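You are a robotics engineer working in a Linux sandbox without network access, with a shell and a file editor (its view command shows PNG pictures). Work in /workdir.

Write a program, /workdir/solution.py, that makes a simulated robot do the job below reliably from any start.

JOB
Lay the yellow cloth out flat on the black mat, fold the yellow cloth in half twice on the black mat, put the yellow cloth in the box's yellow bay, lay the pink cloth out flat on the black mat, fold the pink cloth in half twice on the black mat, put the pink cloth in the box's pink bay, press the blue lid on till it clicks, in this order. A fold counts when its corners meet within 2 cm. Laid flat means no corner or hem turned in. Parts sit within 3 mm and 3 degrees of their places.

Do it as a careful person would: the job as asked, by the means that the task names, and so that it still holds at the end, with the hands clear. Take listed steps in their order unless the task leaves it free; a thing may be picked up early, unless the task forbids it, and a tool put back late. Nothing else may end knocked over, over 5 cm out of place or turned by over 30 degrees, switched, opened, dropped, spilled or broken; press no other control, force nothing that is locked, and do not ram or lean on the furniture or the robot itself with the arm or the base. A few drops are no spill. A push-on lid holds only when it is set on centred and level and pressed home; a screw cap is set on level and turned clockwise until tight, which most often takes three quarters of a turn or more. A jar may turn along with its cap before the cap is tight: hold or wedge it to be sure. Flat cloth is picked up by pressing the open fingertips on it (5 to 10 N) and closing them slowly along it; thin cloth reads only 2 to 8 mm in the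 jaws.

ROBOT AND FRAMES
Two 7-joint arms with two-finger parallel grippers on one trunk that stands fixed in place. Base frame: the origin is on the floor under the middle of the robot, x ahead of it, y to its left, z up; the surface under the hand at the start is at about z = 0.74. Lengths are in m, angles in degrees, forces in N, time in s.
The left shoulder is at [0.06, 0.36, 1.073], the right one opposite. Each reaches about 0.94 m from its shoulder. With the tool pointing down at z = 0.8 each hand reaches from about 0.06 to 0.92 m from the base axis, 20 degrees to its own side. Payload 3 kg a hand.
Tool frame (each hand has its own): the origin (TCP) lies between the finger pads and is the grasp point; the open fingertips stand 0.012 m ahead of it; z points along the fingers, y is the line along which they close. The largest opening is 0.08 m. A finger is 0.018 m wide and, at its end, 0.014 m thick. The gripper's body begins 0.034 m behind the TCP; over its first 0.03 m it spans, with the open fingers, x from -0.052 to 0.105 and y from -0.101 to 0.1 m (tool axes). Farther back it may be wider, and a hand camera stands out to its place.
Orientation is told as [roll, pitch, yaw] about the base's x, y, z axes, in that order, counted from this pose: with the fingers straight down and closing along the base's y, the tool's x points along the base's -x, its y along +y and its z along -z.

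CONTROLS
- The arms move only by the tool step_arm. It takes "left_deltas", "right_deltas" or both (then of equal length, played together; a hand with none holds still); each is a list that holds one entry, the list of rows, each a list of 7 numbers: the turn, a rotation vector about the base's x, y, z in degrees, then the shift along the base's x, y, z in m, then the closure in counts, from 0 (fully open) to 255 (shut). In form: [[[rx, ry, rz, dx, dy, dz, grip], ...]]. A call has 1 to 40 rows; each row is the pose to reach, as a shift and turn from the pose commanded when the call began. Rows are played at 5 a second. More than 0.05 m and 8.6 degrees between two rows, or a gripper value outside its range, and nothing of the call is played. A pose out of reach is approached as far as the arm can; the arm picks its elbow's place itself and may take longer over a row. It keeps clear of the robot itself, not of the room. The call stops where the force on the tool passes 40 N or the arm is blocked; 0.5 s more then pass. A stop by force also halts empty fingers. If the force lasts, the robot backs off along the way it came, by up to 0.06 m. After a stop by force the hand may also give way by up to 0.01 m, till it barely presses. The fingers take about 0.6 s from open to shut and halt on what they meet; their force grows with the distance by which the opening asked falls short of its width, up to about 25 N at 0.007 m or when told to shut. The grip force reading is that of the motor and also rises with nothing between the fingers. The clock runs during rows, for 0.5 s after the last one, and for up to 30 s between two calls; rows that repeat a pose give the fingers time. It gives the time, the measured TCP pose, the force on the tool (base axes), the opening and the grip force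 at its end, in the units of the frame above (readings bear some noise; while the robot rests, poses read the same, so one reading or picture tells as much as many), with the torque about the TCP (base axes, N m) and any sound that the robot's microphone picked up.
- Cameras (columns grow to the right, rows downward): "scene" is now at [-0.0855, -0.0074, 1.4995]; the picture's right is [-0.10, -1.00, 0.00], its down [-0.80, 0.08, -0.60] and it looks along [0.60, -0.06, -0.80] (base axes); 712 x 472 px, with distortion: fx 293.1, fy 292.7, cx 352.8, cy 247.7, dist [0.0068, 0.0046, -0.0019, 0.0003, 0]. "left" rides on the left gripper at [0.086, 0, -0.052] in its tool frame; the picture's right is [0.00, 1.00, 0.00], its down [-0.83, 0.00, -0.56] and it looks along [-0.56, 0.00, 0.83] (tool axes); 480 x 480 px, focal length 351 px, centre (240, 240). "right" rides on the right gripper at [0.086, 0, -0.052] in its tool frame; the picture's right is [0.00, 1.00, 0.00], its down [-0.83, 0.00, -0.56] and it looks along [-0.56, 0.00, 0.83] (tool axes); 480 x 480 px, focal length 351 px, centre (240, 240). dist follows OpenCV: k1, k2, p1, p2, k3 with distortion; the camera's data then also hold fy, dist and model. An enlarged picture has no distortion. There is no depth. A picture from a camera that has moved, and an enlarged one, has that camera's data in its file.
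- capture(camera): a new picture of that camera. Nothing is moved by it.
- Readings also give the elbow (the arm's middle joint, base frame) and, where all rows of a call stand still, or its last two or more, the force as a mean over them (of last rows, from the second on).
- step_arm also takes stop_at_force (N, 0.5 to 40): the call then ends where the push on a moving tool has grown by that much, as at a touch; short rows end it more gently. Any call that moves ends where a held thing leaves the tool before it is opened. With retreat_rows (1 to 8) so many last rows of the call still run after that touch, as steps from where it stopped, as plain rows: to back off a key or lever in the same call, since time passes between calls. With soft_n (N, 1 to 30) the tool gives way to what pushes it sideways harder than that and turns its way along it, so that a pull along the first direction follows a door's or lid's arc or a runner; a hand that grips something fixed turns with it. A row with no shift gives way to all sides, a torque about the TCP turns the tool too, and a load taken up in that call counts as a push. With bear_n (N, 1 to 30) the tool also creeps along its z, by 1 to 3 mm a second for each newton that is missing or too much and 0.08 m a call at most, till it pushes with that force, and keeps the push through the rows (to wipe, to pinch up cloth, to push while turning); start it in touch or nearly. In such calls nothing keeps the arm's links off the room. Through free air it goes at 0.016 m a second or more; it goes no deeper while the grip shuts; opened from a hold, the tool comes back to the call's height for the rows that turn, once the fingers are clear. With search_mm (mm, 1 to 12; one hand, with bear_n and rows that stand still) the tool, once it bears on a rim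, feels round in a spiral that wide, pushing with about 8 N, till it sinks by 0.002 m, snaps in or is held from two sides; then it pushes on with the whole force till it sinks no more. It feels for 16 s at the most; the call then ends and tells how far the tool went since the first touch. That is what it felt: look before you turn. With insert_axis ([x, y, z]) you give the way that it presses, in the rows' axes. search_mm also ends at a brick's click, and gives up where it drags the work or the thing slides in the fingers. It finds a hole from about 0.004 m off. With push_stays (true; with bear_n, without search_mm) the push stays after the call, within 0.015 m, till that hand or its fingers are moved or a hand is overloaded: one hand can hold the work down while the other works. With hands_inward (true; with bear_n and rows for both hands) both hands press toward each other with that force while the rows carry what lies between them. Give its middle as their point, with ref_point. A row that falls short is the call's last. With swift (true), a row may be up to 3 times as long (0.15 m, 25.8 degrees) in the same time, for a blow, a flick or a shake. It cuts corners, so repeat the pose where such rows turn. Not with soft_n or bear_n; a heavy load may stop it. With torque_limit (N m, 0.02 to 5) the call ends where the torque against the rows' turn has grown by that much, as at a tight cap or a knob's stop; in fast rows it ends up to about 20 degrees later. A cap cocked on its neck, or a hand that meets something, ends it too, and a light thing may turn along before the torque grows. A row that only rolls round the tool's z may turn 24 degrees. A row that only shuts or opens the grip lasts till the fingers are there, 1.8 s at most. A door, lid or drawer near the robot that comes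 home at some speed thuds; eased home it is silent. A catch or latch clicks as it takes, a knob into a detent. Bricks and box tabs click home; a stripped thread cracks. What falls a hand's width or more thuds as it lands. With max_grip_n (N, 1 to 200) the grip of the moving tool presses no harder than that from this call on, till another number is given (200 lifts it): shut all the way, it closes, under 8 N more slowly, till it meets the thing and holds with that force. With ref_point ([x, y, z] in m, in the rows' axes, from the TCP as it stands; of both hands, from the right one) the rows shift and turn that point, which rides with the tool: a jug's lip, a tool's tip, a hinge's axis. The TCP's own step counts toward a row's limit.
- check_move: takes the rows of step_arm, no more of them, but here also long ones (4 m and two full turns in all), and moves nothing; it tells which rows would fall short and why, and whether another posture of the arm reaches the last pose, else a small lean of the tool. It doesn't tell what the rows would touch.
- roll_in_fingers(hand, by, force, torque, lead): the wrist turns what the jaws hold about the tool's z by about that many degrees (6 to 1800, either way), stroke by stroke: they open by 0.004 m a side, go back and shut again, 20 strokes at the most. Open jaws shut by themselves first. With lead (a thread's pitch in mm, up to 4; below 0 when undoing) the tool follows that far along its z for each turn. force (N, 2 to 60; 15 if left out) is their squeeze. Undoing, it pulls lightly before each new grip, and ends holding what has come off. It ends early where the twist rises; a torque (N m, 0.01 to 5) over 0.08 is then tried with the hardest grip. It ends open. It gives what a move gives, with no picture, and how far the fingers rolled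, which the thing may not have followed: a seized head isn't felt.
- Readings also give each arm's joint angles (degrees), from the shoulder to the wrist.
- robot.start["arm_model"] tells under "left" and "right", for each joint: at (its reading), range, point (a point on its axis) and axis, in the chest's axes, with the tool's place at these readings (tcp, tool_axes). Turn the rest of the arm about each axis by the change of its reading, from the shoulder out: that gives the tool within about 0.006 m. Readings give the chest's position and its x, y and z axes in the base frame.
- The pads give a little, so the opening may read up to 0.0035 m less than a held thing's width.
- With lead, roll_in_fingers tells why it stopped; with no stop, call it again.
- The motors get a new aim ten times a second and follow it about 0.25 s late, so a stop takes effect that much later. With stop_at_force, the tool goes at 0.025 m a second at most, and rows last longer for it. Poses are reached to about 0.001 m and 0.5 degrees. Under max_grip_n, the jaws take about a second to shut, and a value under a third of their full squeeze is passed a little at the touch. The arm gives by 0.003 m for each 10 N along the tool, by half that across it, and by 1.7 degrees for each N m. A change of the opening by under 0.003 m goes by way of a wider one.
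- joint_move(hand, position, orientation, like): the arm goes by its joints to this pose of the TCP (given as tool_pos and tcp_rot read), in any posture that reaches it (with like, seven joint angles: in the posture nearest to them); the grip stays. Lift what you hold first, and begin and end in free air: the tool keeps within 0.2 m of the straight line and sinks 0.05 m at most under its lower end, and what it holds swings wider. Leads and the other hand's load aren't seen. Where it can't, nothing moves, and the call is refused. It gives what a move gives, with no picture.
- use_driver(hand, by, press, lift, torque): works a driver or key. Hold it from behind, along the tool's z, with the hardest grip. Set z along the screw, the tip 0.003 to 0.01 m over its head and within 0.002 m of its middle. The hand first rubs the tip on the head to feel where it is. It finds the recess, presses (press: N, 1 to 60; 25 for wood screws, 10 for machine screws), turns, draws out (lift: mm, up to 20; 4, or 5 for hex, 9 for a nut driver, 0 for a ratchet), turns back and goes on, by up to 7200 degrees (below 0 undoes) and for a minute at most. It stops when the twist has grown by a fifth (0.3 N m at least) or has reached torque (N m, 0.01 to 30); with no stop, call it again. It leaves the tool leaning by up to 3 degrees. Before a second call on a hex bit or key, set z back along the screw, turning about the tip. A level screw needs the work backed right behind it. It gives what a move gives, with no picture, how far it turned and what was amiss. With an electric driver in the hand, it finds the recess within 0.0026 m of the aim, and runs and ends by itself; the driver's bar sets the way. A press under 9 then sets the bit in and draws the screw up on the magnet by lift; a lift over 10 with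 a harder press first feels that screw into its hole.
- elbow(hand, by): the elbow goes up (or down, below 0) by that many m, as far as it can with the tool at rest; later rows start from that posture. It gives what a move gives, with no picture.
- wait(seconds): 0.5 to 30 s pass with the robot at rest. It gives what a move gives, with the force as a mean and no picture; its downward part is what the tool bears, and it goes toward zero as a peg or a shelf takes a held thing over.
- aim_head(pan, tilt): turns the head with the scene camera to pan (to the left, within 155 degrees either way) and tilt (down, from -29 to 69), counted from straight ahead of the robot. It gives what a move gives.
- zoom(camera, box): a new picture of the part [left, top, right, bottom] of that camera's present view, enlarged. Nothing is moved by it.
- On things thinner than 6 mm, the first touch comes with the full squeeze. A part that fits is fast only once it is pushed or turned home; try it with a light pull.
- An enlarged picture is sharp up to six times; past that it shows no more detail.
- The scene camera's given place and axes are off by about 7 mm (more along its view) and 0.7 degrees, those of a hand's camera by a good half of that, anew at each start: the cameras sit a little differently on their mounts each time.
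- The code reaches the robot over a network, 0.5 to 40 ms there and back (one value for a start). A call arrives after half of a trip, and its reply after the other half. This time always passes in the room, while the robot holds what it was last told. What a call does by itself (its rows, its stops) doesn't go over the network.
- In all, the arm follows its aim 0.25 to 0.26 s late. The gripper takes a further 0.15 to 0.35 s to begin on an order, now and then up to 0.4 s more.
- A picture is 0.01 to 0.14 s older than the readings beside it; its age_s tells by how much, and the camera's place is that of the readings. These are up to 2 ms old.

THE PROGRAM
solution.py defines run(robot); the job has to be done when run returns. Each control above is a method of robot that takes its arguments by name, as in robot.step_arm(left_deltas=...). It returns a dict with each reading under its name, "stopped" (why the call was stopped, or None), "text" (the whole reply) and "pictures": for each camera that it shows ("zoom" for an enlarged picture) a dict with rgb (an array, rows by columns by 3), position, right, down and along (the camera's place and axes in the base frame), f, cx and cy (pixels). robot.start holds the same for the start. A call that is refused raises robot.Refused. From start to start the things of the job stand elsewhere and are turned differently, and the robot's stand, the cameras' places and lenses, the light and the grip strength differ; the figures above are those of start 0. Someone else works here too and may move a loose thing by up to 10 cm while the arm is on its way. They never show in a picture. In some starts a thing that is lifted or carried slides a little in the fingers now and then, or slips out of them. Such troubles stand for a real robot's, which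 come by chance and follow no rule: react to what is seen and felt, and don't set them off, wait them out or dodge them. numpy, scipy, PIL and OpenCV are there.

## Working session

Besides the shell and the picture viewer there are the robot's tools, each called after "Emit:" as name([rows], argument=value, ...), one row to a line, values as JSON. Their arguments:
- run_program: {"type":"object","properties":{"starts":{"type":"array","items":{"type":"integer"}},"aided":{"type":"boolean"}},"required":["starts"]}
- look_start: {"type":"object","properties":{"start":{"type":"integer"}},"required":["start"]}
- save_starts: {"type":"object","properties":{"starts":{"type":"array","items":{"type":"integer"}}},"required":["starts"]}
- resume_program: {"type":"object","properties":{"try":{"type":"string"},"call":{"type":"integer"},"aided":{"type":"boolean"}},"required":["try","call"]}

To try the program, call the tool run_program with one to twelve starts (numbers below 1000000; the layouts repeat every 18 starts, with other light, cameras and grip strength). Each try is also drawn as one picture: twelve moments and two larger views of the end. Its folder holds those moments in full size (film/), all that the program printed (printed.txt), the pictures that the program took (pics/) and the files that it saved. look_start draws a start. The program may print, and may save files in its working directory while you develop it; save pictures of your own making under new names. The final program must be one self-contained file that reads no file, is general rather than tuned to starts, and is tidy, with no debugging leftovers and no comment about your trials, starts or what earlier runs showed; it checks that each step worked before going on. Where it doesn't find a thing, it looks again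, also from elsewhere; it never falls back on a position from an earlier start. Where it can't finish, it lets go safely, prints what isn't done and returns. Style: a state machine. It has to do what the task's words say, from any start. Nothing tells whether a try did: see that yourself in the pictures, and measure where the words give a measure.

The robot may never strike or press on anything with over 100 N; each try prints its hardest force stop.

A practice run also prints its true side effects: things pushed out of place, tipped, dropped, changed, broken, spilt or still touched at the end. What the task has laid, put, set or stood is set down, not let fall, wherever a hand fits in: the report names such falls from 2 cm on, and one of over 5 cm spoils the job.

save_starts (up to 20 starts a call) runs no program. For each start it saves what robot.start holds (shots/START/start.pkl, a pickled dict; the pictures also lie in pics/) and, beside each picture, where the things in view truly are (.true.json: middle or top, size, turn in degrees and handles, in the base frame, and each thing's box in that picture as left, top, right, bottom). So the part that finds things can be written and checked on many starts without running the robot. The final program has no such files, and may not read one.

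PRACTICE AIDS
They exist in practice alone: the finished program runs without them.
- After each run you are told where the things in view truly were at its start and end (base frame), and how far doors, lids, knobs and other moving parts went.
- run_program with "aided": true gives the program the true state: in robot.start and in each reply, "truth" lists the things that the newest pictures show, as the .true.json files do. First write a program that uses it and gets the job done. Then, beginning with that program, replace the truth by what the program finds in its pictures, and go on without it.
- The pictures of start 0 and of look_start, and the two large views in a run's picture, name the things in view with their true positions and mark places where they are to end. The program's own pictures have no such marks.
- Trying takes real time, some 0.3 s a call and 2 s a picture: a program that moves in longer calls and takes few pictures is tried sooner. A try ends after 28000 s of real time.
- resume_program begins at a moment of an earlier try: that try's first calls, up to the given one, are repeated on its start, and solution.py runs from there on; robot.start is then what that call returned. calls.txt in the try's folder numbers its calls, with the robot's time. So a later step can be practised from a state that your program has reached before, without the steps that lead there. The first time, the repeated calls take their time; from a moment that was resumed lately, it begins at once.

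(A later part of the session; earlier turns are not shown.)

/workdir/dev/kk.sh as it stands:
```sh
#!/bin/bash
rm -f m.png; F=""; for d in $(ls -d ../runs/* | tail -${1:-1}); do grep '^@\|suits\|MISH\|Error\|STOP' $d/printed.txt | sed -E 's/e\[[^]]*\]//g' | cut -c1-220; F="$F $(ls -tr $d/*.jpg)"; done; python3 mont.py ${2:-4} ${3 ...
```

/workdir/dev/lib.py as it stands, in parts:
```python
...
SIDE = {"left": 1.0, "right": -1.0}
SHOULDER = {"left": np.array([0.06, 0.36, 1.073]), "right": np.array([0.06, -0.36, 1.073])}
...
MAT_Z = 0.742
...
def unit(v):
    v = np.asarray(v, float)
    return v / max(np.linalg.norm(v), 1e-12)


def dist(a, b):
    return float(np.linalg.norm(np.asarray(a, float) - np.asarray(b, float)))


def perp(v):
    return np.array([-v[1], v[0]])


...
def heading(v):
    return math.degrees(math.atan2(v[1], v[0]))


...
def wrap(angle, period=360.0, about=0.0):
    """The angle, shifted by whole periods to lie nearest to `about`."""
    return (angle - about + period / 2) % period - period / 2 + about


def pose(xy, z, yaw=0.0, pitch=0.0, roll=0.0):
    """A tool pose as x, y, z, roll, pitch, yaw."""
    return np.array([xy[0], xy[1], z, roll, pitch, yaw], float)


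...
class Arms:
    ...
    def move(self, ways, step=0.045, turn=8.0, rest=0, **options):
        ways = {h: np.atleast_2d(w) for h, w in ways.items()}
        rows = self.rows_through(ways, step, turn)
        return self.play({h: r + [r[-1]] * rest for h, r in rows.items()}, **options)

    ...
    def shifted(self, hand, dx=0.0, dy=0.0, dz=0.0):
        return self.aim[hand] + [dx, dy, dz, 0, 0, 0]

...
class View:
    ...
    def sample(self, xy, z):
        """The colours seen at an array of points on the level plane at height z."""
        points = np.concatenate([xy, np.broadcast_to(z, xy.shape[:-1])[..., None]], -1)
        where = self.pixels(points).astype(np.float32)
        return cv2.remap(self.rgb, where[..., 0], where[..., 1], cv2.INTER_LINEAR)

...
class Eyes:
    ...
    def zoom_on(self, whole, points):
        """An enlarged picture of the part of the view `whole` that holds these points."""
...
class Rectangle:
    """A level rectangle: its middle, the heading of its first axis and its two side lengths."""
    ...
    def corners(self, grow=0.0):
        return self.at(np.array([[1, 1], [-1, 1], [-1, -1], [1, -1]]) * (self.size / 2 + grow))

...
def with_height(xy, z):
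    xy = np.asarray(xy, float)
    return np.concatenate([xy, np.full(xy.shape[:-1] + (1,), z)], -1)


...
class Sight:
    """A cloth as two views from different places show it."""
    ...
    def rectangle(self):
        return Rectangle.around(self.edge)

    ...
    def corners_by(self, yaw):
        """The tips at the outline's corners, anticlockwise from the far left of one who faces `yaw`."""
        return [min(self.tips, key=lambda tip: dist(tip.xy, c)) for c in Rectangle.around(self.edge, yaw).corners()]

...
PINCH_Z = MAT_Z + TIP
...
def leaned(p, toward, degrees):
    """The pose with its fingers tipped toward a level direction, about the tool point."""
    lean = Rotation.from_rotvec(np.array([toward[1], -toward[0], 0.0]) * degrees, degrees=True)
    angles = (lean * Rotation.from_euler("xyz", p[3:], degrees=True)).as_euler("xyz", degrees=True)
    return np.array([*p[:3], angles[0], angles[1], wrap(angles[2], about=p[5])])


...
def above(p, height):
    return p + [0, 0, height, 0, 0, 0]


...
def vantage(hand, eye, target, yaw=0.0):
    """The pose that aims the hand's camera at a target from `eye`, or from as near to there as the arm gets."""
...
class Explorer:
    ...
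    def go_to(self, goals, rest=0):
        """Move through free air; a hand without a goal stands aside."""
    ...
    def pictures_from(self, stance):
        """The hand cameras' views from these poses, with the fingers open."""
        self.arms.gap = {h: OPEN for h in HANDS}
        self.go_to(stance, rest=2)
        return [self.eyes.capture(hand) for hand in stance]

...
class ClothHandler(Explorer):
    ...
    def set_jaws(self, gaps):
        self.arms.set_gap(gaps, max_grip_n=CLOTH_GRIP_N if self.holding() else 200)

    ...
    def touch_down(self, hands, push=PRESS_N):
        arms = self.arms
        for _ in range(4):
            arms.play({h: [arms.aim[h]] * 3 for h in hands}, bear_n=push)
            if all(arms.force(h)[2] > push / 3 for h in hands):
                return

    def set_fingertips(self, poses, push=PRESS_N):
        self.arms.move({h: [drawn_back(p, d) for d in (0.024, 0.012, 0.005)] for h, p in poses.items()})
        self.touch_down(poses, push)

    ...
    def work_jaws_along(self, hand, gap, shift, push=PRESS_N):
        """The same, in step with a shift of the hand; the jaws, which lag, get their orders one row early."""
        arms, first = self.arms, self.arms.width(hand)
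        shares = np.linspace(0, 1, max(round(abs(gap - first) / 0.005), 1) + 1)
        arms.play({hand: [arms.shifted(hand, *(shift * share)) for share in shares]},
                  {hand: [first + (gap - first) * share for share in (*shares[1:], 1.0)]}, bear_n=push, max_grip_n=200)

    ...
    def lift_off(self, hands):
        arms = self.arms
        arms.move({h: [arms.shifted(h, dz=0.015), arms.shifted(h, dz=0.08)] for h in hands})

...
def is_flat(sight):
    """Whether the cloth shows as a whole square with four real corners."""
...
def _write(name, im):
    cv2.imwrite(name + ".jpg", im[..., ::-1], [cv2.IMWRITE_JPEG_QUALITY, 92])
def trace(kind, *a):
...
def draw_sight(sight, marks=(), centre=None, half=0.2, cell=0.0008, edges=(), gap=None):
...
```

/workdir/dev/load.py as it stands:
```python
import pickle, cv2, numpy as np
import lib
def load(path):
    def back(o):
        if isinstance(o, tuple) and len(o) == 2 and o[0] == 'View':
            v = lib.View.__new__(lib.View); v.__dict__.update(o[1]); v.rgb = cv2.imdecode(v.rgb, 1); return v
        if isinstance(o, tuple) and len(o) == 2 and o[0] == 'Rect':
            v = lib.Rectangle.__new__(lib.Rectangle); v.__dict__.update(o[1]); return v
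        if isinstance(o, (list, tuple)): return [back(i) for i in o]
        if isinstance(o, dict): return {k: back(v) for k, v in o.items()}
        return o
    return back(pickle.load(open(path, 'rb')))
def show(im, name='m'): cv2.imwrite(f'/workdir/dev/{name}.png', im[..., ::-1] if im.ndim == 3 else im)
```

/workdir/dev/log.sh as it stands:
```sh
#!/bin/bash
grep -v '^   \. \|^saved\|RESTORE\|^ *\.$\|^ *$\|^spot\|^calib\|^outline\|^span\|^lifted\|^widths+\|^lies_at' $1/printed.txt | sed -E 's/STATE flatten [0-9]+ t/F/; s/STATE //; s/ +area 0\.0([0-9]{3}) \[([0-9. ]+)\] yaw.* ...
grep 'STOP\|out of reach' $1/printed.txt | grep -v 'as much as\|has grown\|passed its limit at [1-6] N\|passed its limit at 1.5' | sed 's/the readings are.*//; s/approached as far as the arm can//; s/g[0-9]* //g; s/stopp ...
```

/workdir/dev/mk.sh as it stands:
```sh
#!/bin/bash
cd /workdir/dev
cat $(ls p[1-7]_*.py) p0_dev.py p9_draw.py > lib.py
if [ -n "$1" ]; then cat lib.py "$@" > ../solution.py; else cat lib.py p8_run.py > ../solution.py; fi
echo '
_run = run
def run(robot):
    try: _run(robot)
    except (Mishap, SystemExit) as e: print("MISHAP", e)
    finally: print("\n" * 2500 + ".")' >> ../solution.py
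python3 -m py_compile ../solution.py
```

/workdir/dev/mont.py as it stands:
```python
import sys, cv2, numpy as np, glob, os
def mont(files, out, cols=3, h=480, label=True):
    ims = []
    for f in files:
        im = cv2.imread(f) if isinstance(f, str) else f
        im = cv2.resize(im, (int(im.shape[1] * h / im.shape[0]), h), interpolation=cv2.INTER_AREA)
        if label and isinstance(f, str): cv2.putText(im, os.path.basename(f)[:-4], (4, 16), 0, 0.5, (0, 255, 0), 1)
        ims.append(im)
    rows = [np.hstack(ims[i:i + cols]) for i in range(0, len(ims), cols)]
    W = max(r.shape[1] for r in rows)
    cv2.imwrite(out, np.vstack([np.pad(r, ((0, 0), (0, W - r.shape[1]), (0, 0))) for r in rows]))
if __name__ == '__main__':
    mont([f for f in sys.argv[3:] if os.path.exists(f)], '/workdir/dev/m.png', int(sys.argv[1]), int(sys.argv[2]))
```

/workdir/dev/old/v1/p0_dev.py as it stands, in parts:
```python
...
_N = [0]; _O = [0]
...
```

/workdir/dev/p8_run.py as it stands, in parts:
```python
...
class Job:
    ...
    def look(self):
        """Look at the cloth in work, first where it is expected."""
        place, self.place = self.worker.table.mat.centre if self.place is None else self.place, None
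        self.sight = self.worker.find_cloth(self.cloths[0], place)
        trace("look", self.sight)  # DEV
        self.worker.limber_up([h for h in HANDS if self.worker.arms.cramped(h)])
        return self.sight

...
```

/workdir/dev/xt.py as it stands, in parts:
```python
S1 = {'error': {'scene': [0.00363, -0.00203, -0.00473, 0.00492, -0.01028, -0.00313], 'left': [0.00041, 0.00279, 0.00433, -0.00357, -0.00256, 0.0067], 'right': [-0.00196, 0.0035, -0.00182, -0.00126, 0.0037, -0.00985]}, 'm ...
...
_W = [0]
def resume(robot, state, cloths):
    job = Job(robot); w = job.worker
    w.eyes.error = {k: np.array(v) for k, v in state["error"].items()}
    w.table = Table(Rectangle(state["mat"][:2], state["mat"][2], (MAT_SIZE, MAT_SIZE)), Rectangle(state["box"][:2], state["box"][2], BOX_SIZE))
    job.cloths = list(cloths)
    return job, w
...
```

```bash
cd /workdir/dev; cat ../runs/120_start101/printed.txt | grep -v '^$' | cut -c1-200 | head -8; head -3 ../runs/120_start101/calls.txt; wc -l ../runs/120_start101/calls.txt; ls ../runs/120_start101 ../runs/081_start25; ./log.sh ../runs/119_start101 70 3000; ./log.sh ../runs/081_start25 70 3000; rm -f m.png; python3 mont.py 1 330 ../runs/120_start101/*_k*.jpg
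```

```text
   . t=311.1 r446 L [0.585, 0.242, 1.05] [-23, 18, 0] F[1, 0, 0] w0.0796 g0 e[0.19, 0.34, 1.38] R [0.585, 0.001, 1.05] [24, 18, 0] F[0, 0, 1] w0.0798 g0 e[0.22, -0.28, 1.35] {'swift': True} 
   . t=313.4 r449 L [0.449, 0.481, 1.08] [0, 0, 0] F[0, 0, 1] w0.0796 g0 e[-0.01, 0.39, 1.39] R [0.448, -0.478, 1.083] [0, 0, 0] F[0, -1, 0] w0.0798 g0 e[-0.01, -0.4, 1.39] {'swift': True} 
   . t=315.6 r451 L [0.688, 0.296, 0.993] [20, 34, 0] F[0, 0, 0] w0.0796 g0 e[0.34, 0.3, 1.23] R [0.448, -0.478, 1.084] [0, 0, 0] F[1, 0, 0] w0.0798 g0 e[-0.01, -0.4, 1.39] {'swift': True} 
   . t=317.5 r455 L [0.682, 0.456, 0.994] [-19, 32, 0] F[-1, 0, 0] w0.0796 g0 e[0.33, 0.42, 1.24] R [0.449, -0.478, 1.084] [0, 0, 0] F[1, 0, 0] w0.0798 g0 e[-0.01, -0.4, 1.39] {'swift': True} 
saved 01_sight real 457
   area 0.0243 [0.2793 0.1277] yaw 15 fill 0.681 at [0.653 0.387]
@ KNOT start [0.486 0.276] 0.0783 area 0.0243
suits False True
1 2.0 s step_arm
2 2.0 s capture
3 2.2 s capture
233 ../runs/120_start101/calls.txt
../runs/081_start25:
01_box.pkl
02_drag.jpg
02_sight.pkl
03_sight.pkl
03_spread.jpg
04_sight.pkl
04_spread.jpg
05_sight.pkl
05_spread.jpg
06_sight.pkl
06_slide.jpg
07_sight.pkl
07_slide.jpg
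08_sight.pkl
08_slide.jpg
09_sight.pkl
09_spread.jpg
10_sight.pkl
10_slide.jpg
11_flat.jpg
11_sight.pkl
12_hangl.jpg
12_hangr.jpg
12_hem01.jpg
12_hem02.jpg
12_hem03.jpg
12_own04l.jpg
12_own05r.jpg
12_sight.pkl
12_strip.jpg
13_drag.jpg
13_packet.jpg
13_sight.pkl
14_drag.jpg
14_sight.pkl
15_sight.pkl
15_spread.jpg
16_sight.pkl
16_spread.jpg
17_sight.pkl
17_spread.jpg
18_pluck.jpg
18_sight.pkl
19_sight.pkl
19_spread.jpg
20_sight.pkl
20_spread.jpg
21_drag.jpg
21_sight.pkl
22_sight.pkl
22_spread.jpg
23_sight.pkl
23_spread.jpg
24_sight.pkl
24_spread.jpg
25_sight.pkl
25_spread.jpg
26_sight.pkl
26_spread.jpg
27_sight.pkl
27_spread.jpg
28_sight.pkl
28_spread.jpg
29_sight.pkl
29_spread.jpg
30_sight.pkl
30_spread.jpg
31_sight.pkl
31_slide.jpg
32_sight.pkl
32_slide.jpg
33_sight.pkl
33_stroke.jpg
34_sight.pkl
34_splay.jpg
35_sight.pkl
35_sweep.jpg
36_sight.pkl
36_slide.jpg
37_cross-stroke.jpg
37_sight.pkl
38_sight.pkl
38_spread.jpg
39_sight.pkl
39_slide.jpg
40_sight.pkl
40_spread.jpg
41_sight.pkl
41_slide.jpg
42_flat.jpg
42_sight.pkl
43_hangl.jpg
43_hangr.jpg
43_hem06.jpg
43_hem07.jpg
43_own08l.jpg
43_own09r.jpg
43_sight.pkl
43_strip.jpg
44_drag.jpg
44_packet.jpg
44_sight.pkl
45_pluck.jpg
45_sight.pkl
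46_drag.jpg
46_sight.pkl
47_sight.pkl
47_spread.jpg
48_sight.pkl
48_spread.jpg
49_sight.pkl
49_spread.jpg
50_sight.pkl
50_spread.jpg
calls.txt
film
film.png
pics
printed.txt
solution.py

../runs/120_start101:
01_k01start.jpg
01_sight.pkl
calls.txt
film
film.png
pics
printed.txt
solution.py
survey 1 t 0;begin_cloth 1 t 14;F 21; drag 2;w [01];w [21];F 57;a173; pluck 3;w [77];F 87;a166; drag 4;w [38];F 116;a222; spread 5;w [69, 25];F 152;a212; spread 6;w [39, 29];F 185;a245; spread 7;w [35, 18];F 218;a362; spread 8;w [, 29];w [28];F 259;a464; spread 9;w [26, 25];F 292;a547; slide 10;F 308;a647; f? 133 [0.2524, 0.252, 0.2544, 0.2385] 158 [0.93, 0.97, 1, 0.95];ear stroke [0.5181, -84] 147; stroke 11;ear splay [0.5181, -84] 147; splay 11;F 326;a646; f? 114 [0.2525, 0.252, 0.2544, 0.2408] 143 [0.96, 0.96, 2, 0.95];ear sweep [0.518, -79] 12; sweep 12;F 345;a639; f? 127 [0.2545, 0.2475, 0.2538, 0.2394] 21 [0.95, 0.94, 4, 0.96];ear cross-stroke [0.4865, -395] 108; cross-stroke 13; slide 13;F 360;a647; f? 128 [0.2561, 0.2524, 0.2546, 0.2418] 87 [0.94, 0.97, 3, 0.95]; slide 14;F 376;a642; f? 121 [0.256, 0.2525, 0.2534, 0.2417] 1 [0.94, 0.97, 4, 0.94]; spread 15;w [29, 27];F 405;a519; slide 16;F 422;a493; spread 17;w [11, 01];w [28];F 461;a545; slide 18;F 476;a616; f? 116 [0.251, 0.2472, 0.2507, 0.2413] 162 [0.93, 0.97, 1, 0.96]; slide 19;F 491;a640; f? 115 [0.2529, 0.2515, 0.254, 0.2417] 121 [0.94, 0.97, 3, 0.95];ear stroke [0.5227, -94] 64; stroke 20;F 506;a647; f? 62 [0.2532, 0.2515, 0.2545, 0.2474] 82 [0.94, 0.97, 0.62, 0.94]; flat 21;fold_once 1 t 508;w [26, 26];check_strip 1 t 532;a321;fold_again 1 t 536;scooped 41;fold_again: the strip's lower layer was not taken along;check_strip 2 t 553;a322;F 555; spread 23;w [26, 29];F 585;a342; spread 24;w [28, 01];w [25];F 625;a327; spread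 25;w [34, 28];F 656;a493; slide 26;F 673;a515; slide 27;F 690;a610; f? 133 [0.2551, 0.2522, 0.2399, 0.2166] 134 [0.96, 0.95, 0.24, 6]; slide 28;F 705;a648; f? 146 [0.2571, 0.2522, 0.2497, 0.2385] 47 [0.97, 0.95, 0.93, 2];ear stroke [0.7831, -6] 86; stroke 29;ear splay [0.7831, -6] 86; splay 29;ear sweep [0.7831, -6] 86; sweep 29;ear cross-stroke [0.7831, -6] 86; cross-stroke 29; spread 29;w [3, 26];F 734;a557; f? 115 [0.2431, 0.2251, 0.2501, 0.214] 17 [0.97, 0.62, 0.44, 7]; slide 30;F 749;a655; f? 144 [0.2426, 0.2501, 0.2547, 0.2534] 91 [0.97, 0.95, 0.96, 1];ear stroke [0.7725, -155] 97; stroke 31;ear splay [0.7725, -155] 97; splay 31;F 765;a654; f? 13 [0.2444, 0.2504, 0.255, 0.2519] 71 [0.97, 0.95, 0.94, 2];ear sweep [0.7709, -162] 101; sweep 32;F 782;a642; f? 149 [0.2393, 0.2451, 0.2537, 0.2498] 59 [0.95, 0.93, 0.95, 2];ear cross-stroke [0.7865, -283] 117; cross-stroke 33; slide 33;F 797;a653; f? 93 [0.2451, 0.2527, 0.2552, 0.2543] 47 [0.96, 0.95, 0.95, 0.26]; slide 34;F 814;a654; f? 85 [0.2449, 0.2522, 0.2576, 0.2542] 27 [0.96, 0.96, 0.95, 0.22]; spread 35;w [27, 26];F 842;a565; f? 95 [0.2439, 0.2309, 0.2542, 0.2123] 1 [0.96, 0.74, 2, 0.18]; slide 36;F 858;a639; f? 133 [0.2429, 0.2466, 0.255, 0.2516] 46 [0.96, 0.94, 0.93, 3];ear stroke [0.7848, -69] 9; stroke 37;ear splay [0.7848, -69] 9; splay 37;ear sweep [0.7848, -69] 9; sweep 37;ear cross-stroke [0.7848, -69] 9; cross-stroke 37; slide 37;F 874;a655; f? 122 [0.2436, 0.254, 0.2568, 0.2563] 103 [0.96, 0.97, 0

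   . t=545.6 r969 L [0.45, 0.482, 1.08] [0, 0, 0] F[-2, 0, 1] w0.0799 e[-0.0, 0.37, 1.39] R [0.722, 0.054, 0.757] [3, 0, 50] F[1, 0, 1] w0.0118 e[0.35, -0.2, 1.09] {'bear_n': 6, 'max_grip_n': 200} STOP: row 6 (right hand): the hel
   . t=1278.2 r2144 L [0.503, 0.225, 0.861] [10, 2, -78] F[0, -1, 1] w0.0797 e[0.24, 0.23, 1.31] R [0.505, -0.006, 0.864] [-9, 3, 77] F[0, 0, 1] w0.0798 e[0.22, -0.26, 1.34] {'swift': True}  left hand out of reach, : row 1 (row 1:
flatten: a pose was out of reach
   . t=1280.3 r2146 L [0.503, 0.225, 0.862] [10, 2, -78] F[1, 0, 1] w0.0797 e[0.24, 0.23, 1.31] R [0.519, -0.007, 0.896] [-4, 5, 64] F[0, 0, 1] w0.0798 e[0.22, -0.27, 1.34] {'swift': True}  left hand out of reach, : row 1 (row 1: 
flatten: a pose was out of reach
   . t=1282.5 r2148 L [0.503, 0.226, 0.862] [11, 2, -78] F[0, -1, 0] w0.0797 e[0.24, 0.23, 1.32] R [0.531, -0.006, 0.92] [1, 7, 54] F[0, 0, 0] w0.0798 e[0.23, -0.27, 1.34] {'swift': True}  left hand out of reach, : row 1 (row 1: j
survey 1 t 0;begin_cloth 1 t 13;F 20; drag 2;w [104];F 45;a181; spread 3;w [107, 35];F 77;a222; spread 4;w [34, 25];F 106;a272; spread 5;w [3, 25];F 139;a558; f? 159 [0.2384, 0.2258, 0.2388, 0.2162] 273 [0.74, 7, 5, 0.92]; slide 6;F 155;a632; f? 64 [0.241, 0.2494, 0.2498, 0.2527] 47 [0.93, 0.32, 0.96, 0.95]; slide 7;F 170;a639; f? 108 [0.242, 0.2543, 0.2515, 0.2564] 45 [0.95, 0.49, 0.97, 0.96]; slide 8;F 186;a644; f? 145 [0.2547, 0.2552, 0.2543, 0.2576] 58 [0.95, 0.86, 0.96, 0.96]; spread 9;w [27, 25];F 216;a564; f? 75 [0.2516, 0.2111, 0.2574, 0.2201] 167 [4, 0.93, 0.96, 0.54]; slide 10;F 234;a661; f? 44 [0.2512, 0.2546, 0.2585, 0.2538] 51 [0.95, 0.95, 0.96, 0.92]; flat 11;fold_once 1 t 237;w [29, 27];check_strip 1 t 264;a322;fold_again 1 t 267;bared [12, 12] 0.4;bared [8, 57] 0.9;bared [82, 77] -0.4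;w [28, 35];cusp 604;check_packet 1 t 311;a178;F 315; drag 13;w [34];F 341;a150; drag 14;w [94];F 368;a232; spread 15;w [45, 26];F 398;a226; spread 16;w [6, 104];F 432;a220; spread 17;w [114, 102];F 468;a166; pluck 18;w [79];F 496;a286; spread 19;w [38, 27];F 525;a184; spread 20;w [35, 48];F 561;a202; drag 21;w [3];F 590;a346; spread 22;flatten: a pose was out of reach;F 603;a347; spread 23;w [31, 29];F 634;a333; spread 24;w [81, 105];F 670;a315; spread 25;w [23, 32];F 701;a323; spread 26;flatten: stopped in row 11 (left hand): the arm was blocked (arm near ;F 714;a328; spread 27;w [32, 108];F 749;a309; spread 28;w [23, 27];F 781;flatten: a pose was out of reach;F 786;a328; spread 29;flatten: stopped in row 11 (left hand): the arm was blocked (arm near ;F 797;a332; spread 30;w [28, 28];F 831;a540; slide 31;F 848;a553; f? 238 [0.2421, 0.2091, 0.2541, 0.2259] 168 [7, 0.13, 0.88, 0.5]; slide 32;F 865;a625; f? 175 [0.2477, 0.2366, 0.2566, 0.2558] 156 [1, 0.92, 0.96, 0.94];ear stroke [0.6936, 0.1952] 63; stroke 33;F 881;a640; f? 138 [0.2363, 0.2496, 0.253, 0.2513] 13 [2, 0.93, 0.95, 0.95];ear splay [0.7035, 0.2042] 96; splay 34;F 899;a642; f? 122 [0.2381, 0.2507, 0.2535, 0.2515] 05 [2, 0.93, 0.95, 0.95];ear sweep [0.7044, 0.2041] 99; sweep 35;F 915;a631; f? 353 [0.2516, 0.2098, 0.2544, 0.2497] 178 [6, 0.89, 0.96, 0.95]; slide 36;F 933;a658; f? 129 [0.237, 0.2544, 0.2583, 0.2577] 47 [0.7, 0.95, 0.96, 0.96];ear cross-stroke [0.6659, 0.2367] 142; cross-stroke 37;F 951;a648; f? 126 [0.2404, 0.2516, 0.2568, 0.254] 36 [6, 0.91, 0.97, 0.95]; spread 38;w [26, 28];F 981;a566; f? 95 [0.2408, 0.2175, 0.2606, 0.2197] 5 [0.26, 2, 6, 0.95]; slide 39;flatten: a pose was out of reach;F 994;a565; f? 9 [0.2416, 0.2175, 0.2596, 0.2196] 64 [0.26, 1, 6, 0.95]; spread 40;w [3, 25];F 1021;a583; f?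 99 [0.2621, 0.218, 0.2542, 0.2203] 23 [0.56, 0.96, 0.96, 4]; slide 41;F 1040;a667; f? 38 [0.2514, 0.2558, 0.2586, 0.2557] 26 [0.87, 0.96, 0.97, 0.96]; flat 42;fold_once 2 t 1043;w [29, 25];check_strip 2 t 1069;a324;fold_again 2 t 1073;bared [07, 03] -1.0;bared [86, 81] -1.1;w [35, 4];cusp 0.1062;check_packet 2 t 1109;a176;F 1113; drag 44;w [35];F 1138;a218; pluck 45;w [8];F 1167;a145; 

   . t=511.3 r1564 L [0.638, 0.179, 0.754] [0, 0, -128] F[0, 0, 1] w0.0034 R [0.474, -0.031, 0.756] [0, 0, 52] F[0, 0, 1] w0.0027 {'bear_n': 5, 'max_grip_n': 9.0} STOP: row 1 (left hand):  at 40 N (
   . t=601.2 r1820 L [0.449, 0.074, 0.847] [0, 0, -53] F[0, 1, 0] w0.0378 R [0.5, -0.083, 0.828] [0, 0, 107] F[-1, -1, 0] w0.0383 {'swift': True}  left hand out of reach, : row 10 (row 10: the arm would meet the other arm; short b
flatten: a pose was out of reach
   . t=617.6 r1853 L [0.634, 0.18, 0.754] [0, 0, -116] F[0, 0, 1] w0.0292 R [0.49, -0.072, 0.756] [0, 0, 63] F[0, 0, 2] w0.0087 {'bear_n': 5, 'max_grip_n': 9.0} STOP: row 1 (left hand):  at 40 N (
   . t=685.2 r2059 L [0.591, 0.212, 0.754] [0, 0, -127] F[0, 0, 3] w0.0399 R [0.392, -0.037, 0.754] [0, 0, 53] F[-1, 1, 0] w0.0330 {'bear_n': 5, 'max_grip_n': 9.0} STOP: row 1 (left hand):  at 40 N (
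   . t=687.0 r2067 L [0.592, 0.212, 0.754] [0, 0, -127] F[0, 0, 1] w0.0168 R [0.393, -0.037, 0.754] [0, 0, 53] F[-2, -3, 9] w0.0026 {'bear_n': 5, 'max_grip_n': 9.0} STOP: row 1 (right hand):  at 40 N (
```

View /workdir/dev/m.png

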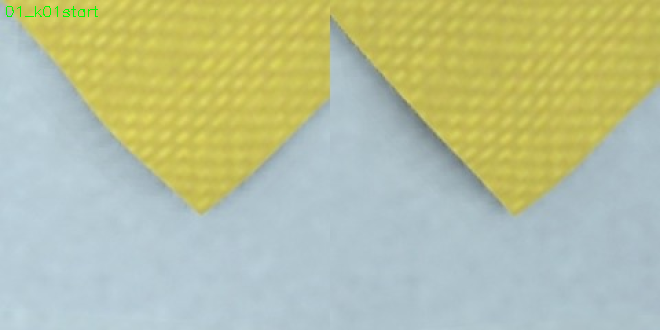

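```bash
cd /workdir/dev; cat > t17.py <<'E'
from load import *
from lib import *
import sys, glob
ims=[]
for spec in sys.argv[1:]:
    run, ks = spec.split(":")
    for k in ks.split(","):
        d = load(glob.glob(f'../runs/{run}*/{int(k):02d}_sight.pkl')[0]) if "start" in run else None
        s = Sight(d["views"], d["colour"])
        t = min(s.corners_by(0), key=lambda t: t.belief); c = min(s.rectangle.corners(), key=lambda q: dist(q, t.xy)); out = unit(c - s.centre)
        p = max(s.edge, key=lambda p: p @ out) - 0.008 * out
        u, v = np.meshgrid(np.arange(-0.024, 0.024, 0.00016), np.arange(-0.024, 0.016, 0.00016)[::-1])
        im = np.vstack([w.sample(p + u[..., None] * -perp(out) + v[..., None] * out, MAT_Z + 0.002) for w in s.views]).copy()
        im = np.clip((im.astype(float) - 60) * 1.6, 0, 255).astype(np.uint8)
        cv2.putText(im, f"{run[:3]}:{k} {heading(out):.0f}", (5, 20), 0, 0.6, (255, 255, 255), 2); ims.append(im)
while len(ims) % 7: ims.append(ims[0] * 0)
show(np.vstack([np.hstack(ims[k:k + 7]) for k in range(0, len(ims), 7)]))
E
rm -f m.png; python3 t17.py 119_start101:11,12,13,14,15,19,20,21,29,31,32,33,34,35,37,38 081_start25:33,34,35,37,38
```

```text
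(no output)
```

View /workdir/dev/m.png

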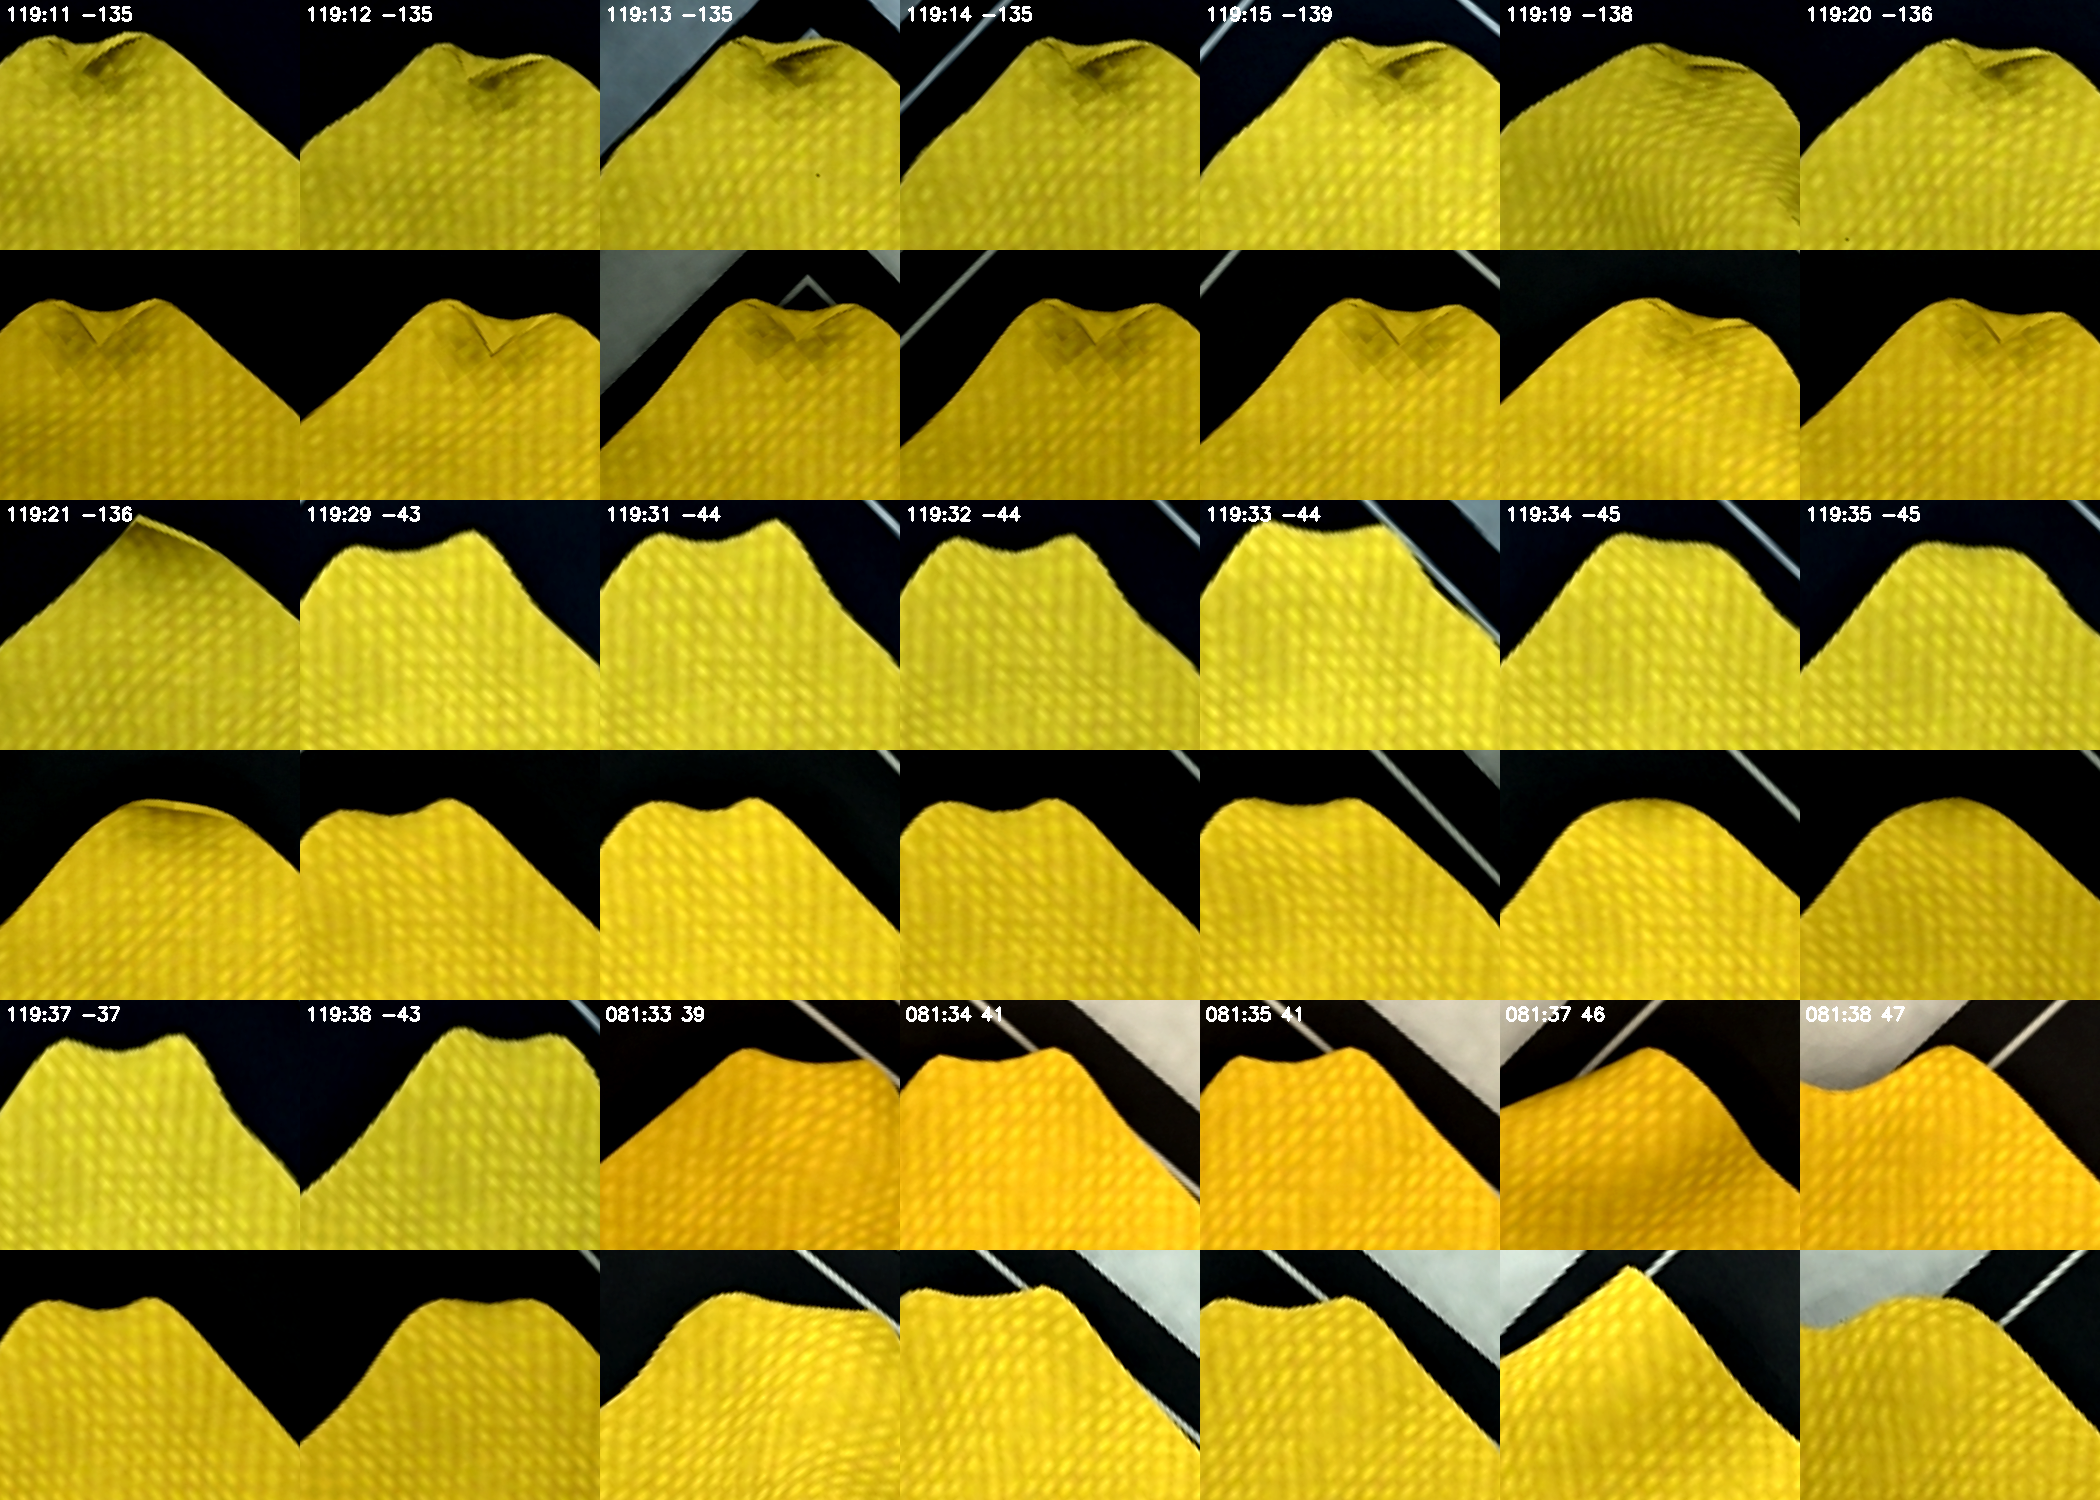

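```bash
cd /workdir/dev; grep -n "STATE\|area" ../runs/056_start1/printed.txt | cut -c1-100 | tail -12; awk '{printf "%s:%s:%s ", $1,$2,$4}' ../runs/056_start1/calls.txt | cut -c2500-5200; for r in ../runs/*/printed.txt; do t=$(grep -m1 "STATE fold_once" $r | awk '{print $NF}'); [ -n "$t" ] && echo -n "$(basename $(dirname $r)):$t "; done
```

```text
2:   area 0.0646 [0.258  0.2556] yaw 1 fill 0.979 at [0.562 0.068]
17:   area 0.0318 [0.2588 0.1251] yaw -39 fill 0.984 at [0.539 0.076]
87:   area 0.0156 [0.1346 0.1286] yaw 44 fill 0.902 at [0.549 0.08 ]
106:STATE close_box 1 t 429
129:STATE finish 1 t 462
:188.8:step_arm 156:189.9:step_arm 157:192.2:step_arm 158:192.2:capture 159:192.3:zoom 160:192.3:zoom 161:192.3:zoom 162:192.4:zoom 163:192.4:capture 164:192.5:zoom 165:192.5:zoom 166:192.6:zoom 167:192.6:zoom 168:196.7:step_arm 169:198.8:step_arm 170:199.9:step_arm 171:201.0:step_arm 172:202.3:step_arm 173:204.2:step_arm 174:206.5:step_arm 175:206.5:capture 176:206.6:zoom 177:206.6:zoom 178:206.7:zoom 179:206.7:zoom 180:206.8:capture 181:206.8:zoom 182:206.9:zoom 183:206.9:zoom 184:206.9:zoom 185:211.9:step_arm 186:214.7:step_arm 187:216.0:step_arm 188:217.1:step_arm 189:221.4:step_arm 190:222.5:step_arm 191:225.2:step_arm 192:226.3:step_arm 193:228.8:step_arm 194:231.2:step_arm 195:232.3:step_arm 196:235.8:step_arm 197:235.8:capture 198:235.9:zoom 199:235.9:zoom 200:235.9:zoom 201:236.0:zoom 202:236.0:capture 203:236.1:zoom 204:236.1:zoom 205:236.2:zoom 206:236.2:zoom 207:240.2:step_arm 208:242.8:step_arm 209:243.9:step_arm 210:245.0:step_arm 211:246.1:step_arm 212:248.4:step_arm 213:249.5:step_arm 214:252.2:step_arm 215:252.3:capture 216:252.3:zoom 217:252.4:zoom 218:252.4:zoom 219:252.5:zoom 220:252.5:capture 221:252.6:zoom 222:252.6:zoom 223:252.6:zoom 224:252.7:zoom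 225:256.9:step_arm 226:259.0:step_arm 227:260.1:step_arm 228:261.2:step_arm 229:262.7:step_arm 230:264.0:step_arm 231:267.0:step_arm 232:267.0:capture 233:267.0:capture 234:267.2:zoom 235:267.2:zoom 236:267.3:zoom 237:267.4:zoom 238:267.5:zoom 239:267.6:zoom 240:267.6:zoom 241:267.6:zoom 242:273.4:step_arm 243:275.4:step_arm 244:277.5:step_arm 245:278.6:step_arm 246:282.7:step_arm 247:282.7:zoom 248:282.8:zoom 249:284.3:step_arm 250:287.2:step_arm 251:290.0:step_arm 252:291.1:step_arm 253:292.2:step_arm 254:295.5:step_arm 255:295.5:capture 256:295.5:capture 257:295.6:zoom 258:295.7:zoom 259:295.7:zoom 260:295.8:zoom 261:295.9:zoom 262:296.0:zoom 263:296.0:zoom 264:296.1:zoom 265:302.9:step_arm 266:302.9:capture 267:302.9:zoom 268:304.5:step_arm 269:305.9:step_arm 270:307.8:step_arm 271:308.9:step_arm 272:309.8:step_arm 273:310.9:step_arm 274:312.5:step_arm 275:312.5:capture 276:312.6:zoom 277:315.0:step_arm 278:315.9:step_arm 279:317.0:step_arm 280:318.1:step_arm 281:318.8:step_arm 282:319.9:step_arm 283:321.2:step_arm 284:321.2:capture 285:321.2:zoom 286:322.8:step_arm 287:323.6:step_arm 288:324.8:step_arm 289:325.9:step_arm 290:326.6:step_arm 291:327.8:step_arm 292:329.4:step_arm 293:329.4:capture 294:329.4:zoom 295:331.0:step_arm 296:333.6:step_arm 297:335.7:step_arm 298:336.8:step_arm 299:340.3:step_arm 300:341.8:step_arm 301:347.3:step_arm 302:348.4:step_arm 303:351.7:step_arm 304:351.8:zoom 305:351.8:zoom 306:352.9:step_arm 307:353.7:step_arm 308:354.8:step_arm 309:356.1:step_arm
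042_start0:169 074_start4:238 075_start18:624 075_start22:658 081_start19:164 081_start25:237 119_start100:318 119_start101:508 
```

```bash
cd /workdir/dev; cat > xk.py <<'E'
def tip_pic(w, h, c, out, n=""):
    side = perp(out) * np.sign(perp(out) @ (SHOULDER[h][:2] - c)); tgt = c - out * 0.015
    eye = np.array([*(tgt + side * 0.12 + out * 0.03), 0.89])
    v = w.pictures_from({h: vantage(h, eye, [*tgt, 0.746], wrap(heading(-side), 360, -SIDE[h] * 45))})[0]
    z = w.eyes.zoom_on(v, with_height(Rectangle(tgt, 0, (0.05, 0.05)).corners(), 0.746)); _W[0] += 1
    _write("%02d_k%02d%s" % (_N[0], _W[0], n), z.rgb[::-1, ::-1])
def make_knot(w, h, c, out, reach=0.018, press=6, over=0.013):
    arms, gap = w.arms, reach + 0.009
    p = leaned(pose(c + out * (gap / 2 - reach), PINCH_Z + 0.001, wrap(heading(out) + 90, 180, -SIDE[h] * 45)), -out, 2)
    w.set_jaws({h: gap}); w.go_to({h: above(p, 0.07)}); w.set_fingertips({h: p}, 5)
    w.work_jaws_along(h, 0.008, -out * (gap - 0.008) / 2, 5); trace("own", w, h)
    arms.move({h: [arms.shifted(h, dz=0.006), arms.shifted(h, *(-out * over), 0.006)]}, step=0.004); trace("own", w, h)
    w.touch_down([h], press); w.lift_off([h])
E
cat > e61.py <<'E'
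def run(robot):
    job, w = resume(robot, S1, ["pink"]); arms = w.arms
    s = job.look(); print(is_flat(s)); cs = [t.xy for t in s.corners_by(0)]
    for k, h, kw in ((1, "left", {}), (2, "right", {}), (0, "left", dict(reach=0.014)), (3, "right", dict(reach=0.014, over=0.010))):
        c = cs[k]; out = unit(c - s.centre)
        try:
            make_knot(w, h, c, out, **kw); tip_pic(w, h, c, out, "c%d" % k)
        except Mishap as e: print("@", e)
    s = job.look(); trace("img", "flat", draw_sight(s))
E
./mk.sh p8_run.py xt.py xh.py xk.py e61.py
```

```text
(no output)
```

Emit:
resume_program(try="056_start1", call=231)

```text
start 1: the program ran to its end; ended at 336 s after 75 calls; force stops 3, the hardest at 40 N; side effects: none; picture: runs/135_start1/film.png
truly, at the start (base frame, m): yellow cloth middle [0.449, 0.402, 0.761]; black mat top [0.545, 0.07, 0.742], turned -90.0 degrees; box's yellow bay top [0.467, -0.205, 0.744], turned -90.0 degrees; pink cloth middle [0.72, 0.404, 0.755]; box's pink bay top [0.642, -0.205, 0.744], turned -90.0 degrees; blue lid middle [0.555, -0.412, 0.757], turned -93.0 degrees; grey wipe box middle [0.555, -0.205, 0.76], turned -90.0 degrees; folded work t-shirt middle [0.575, 0.728, 0.769], turned -89.0 degrees; folded work t-shirt middle [0.571, 0.718, 0.749], turned -91.0 degrees
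truly, at the end (base frame, m): yellow cloth middle [0.449, 0.402, 0.761]; black mat top [0.545, 0.07, 0.742], turned -90.0 degrees; box's yellow bay top [0.467, -0.205, 0.744], turned -90.0 degrees; pink cloth middle [0.562, 0.067, 0.744]; box's pink bay top [0.642, -0.205, 0.744], turned -90.0 degrees; blue lid middle [0.555, -0.412, 0.757], turned -93.0 degrees; grey wipe box middle [0.555, -0.205, 0.76], turned -90.0 degrees












































































































































































































































































































































































































































































































































































































































































































































































































































































































































































































































































































































































































































































































































































































































































































































































































































































































































































































































































































































































































































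





















































































































































































































































































































































































































































































































































.
```

```bash
cd /workdir/dev; ./kk.sh 1 6 320
```

```text
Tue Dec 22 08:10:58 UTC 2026
```

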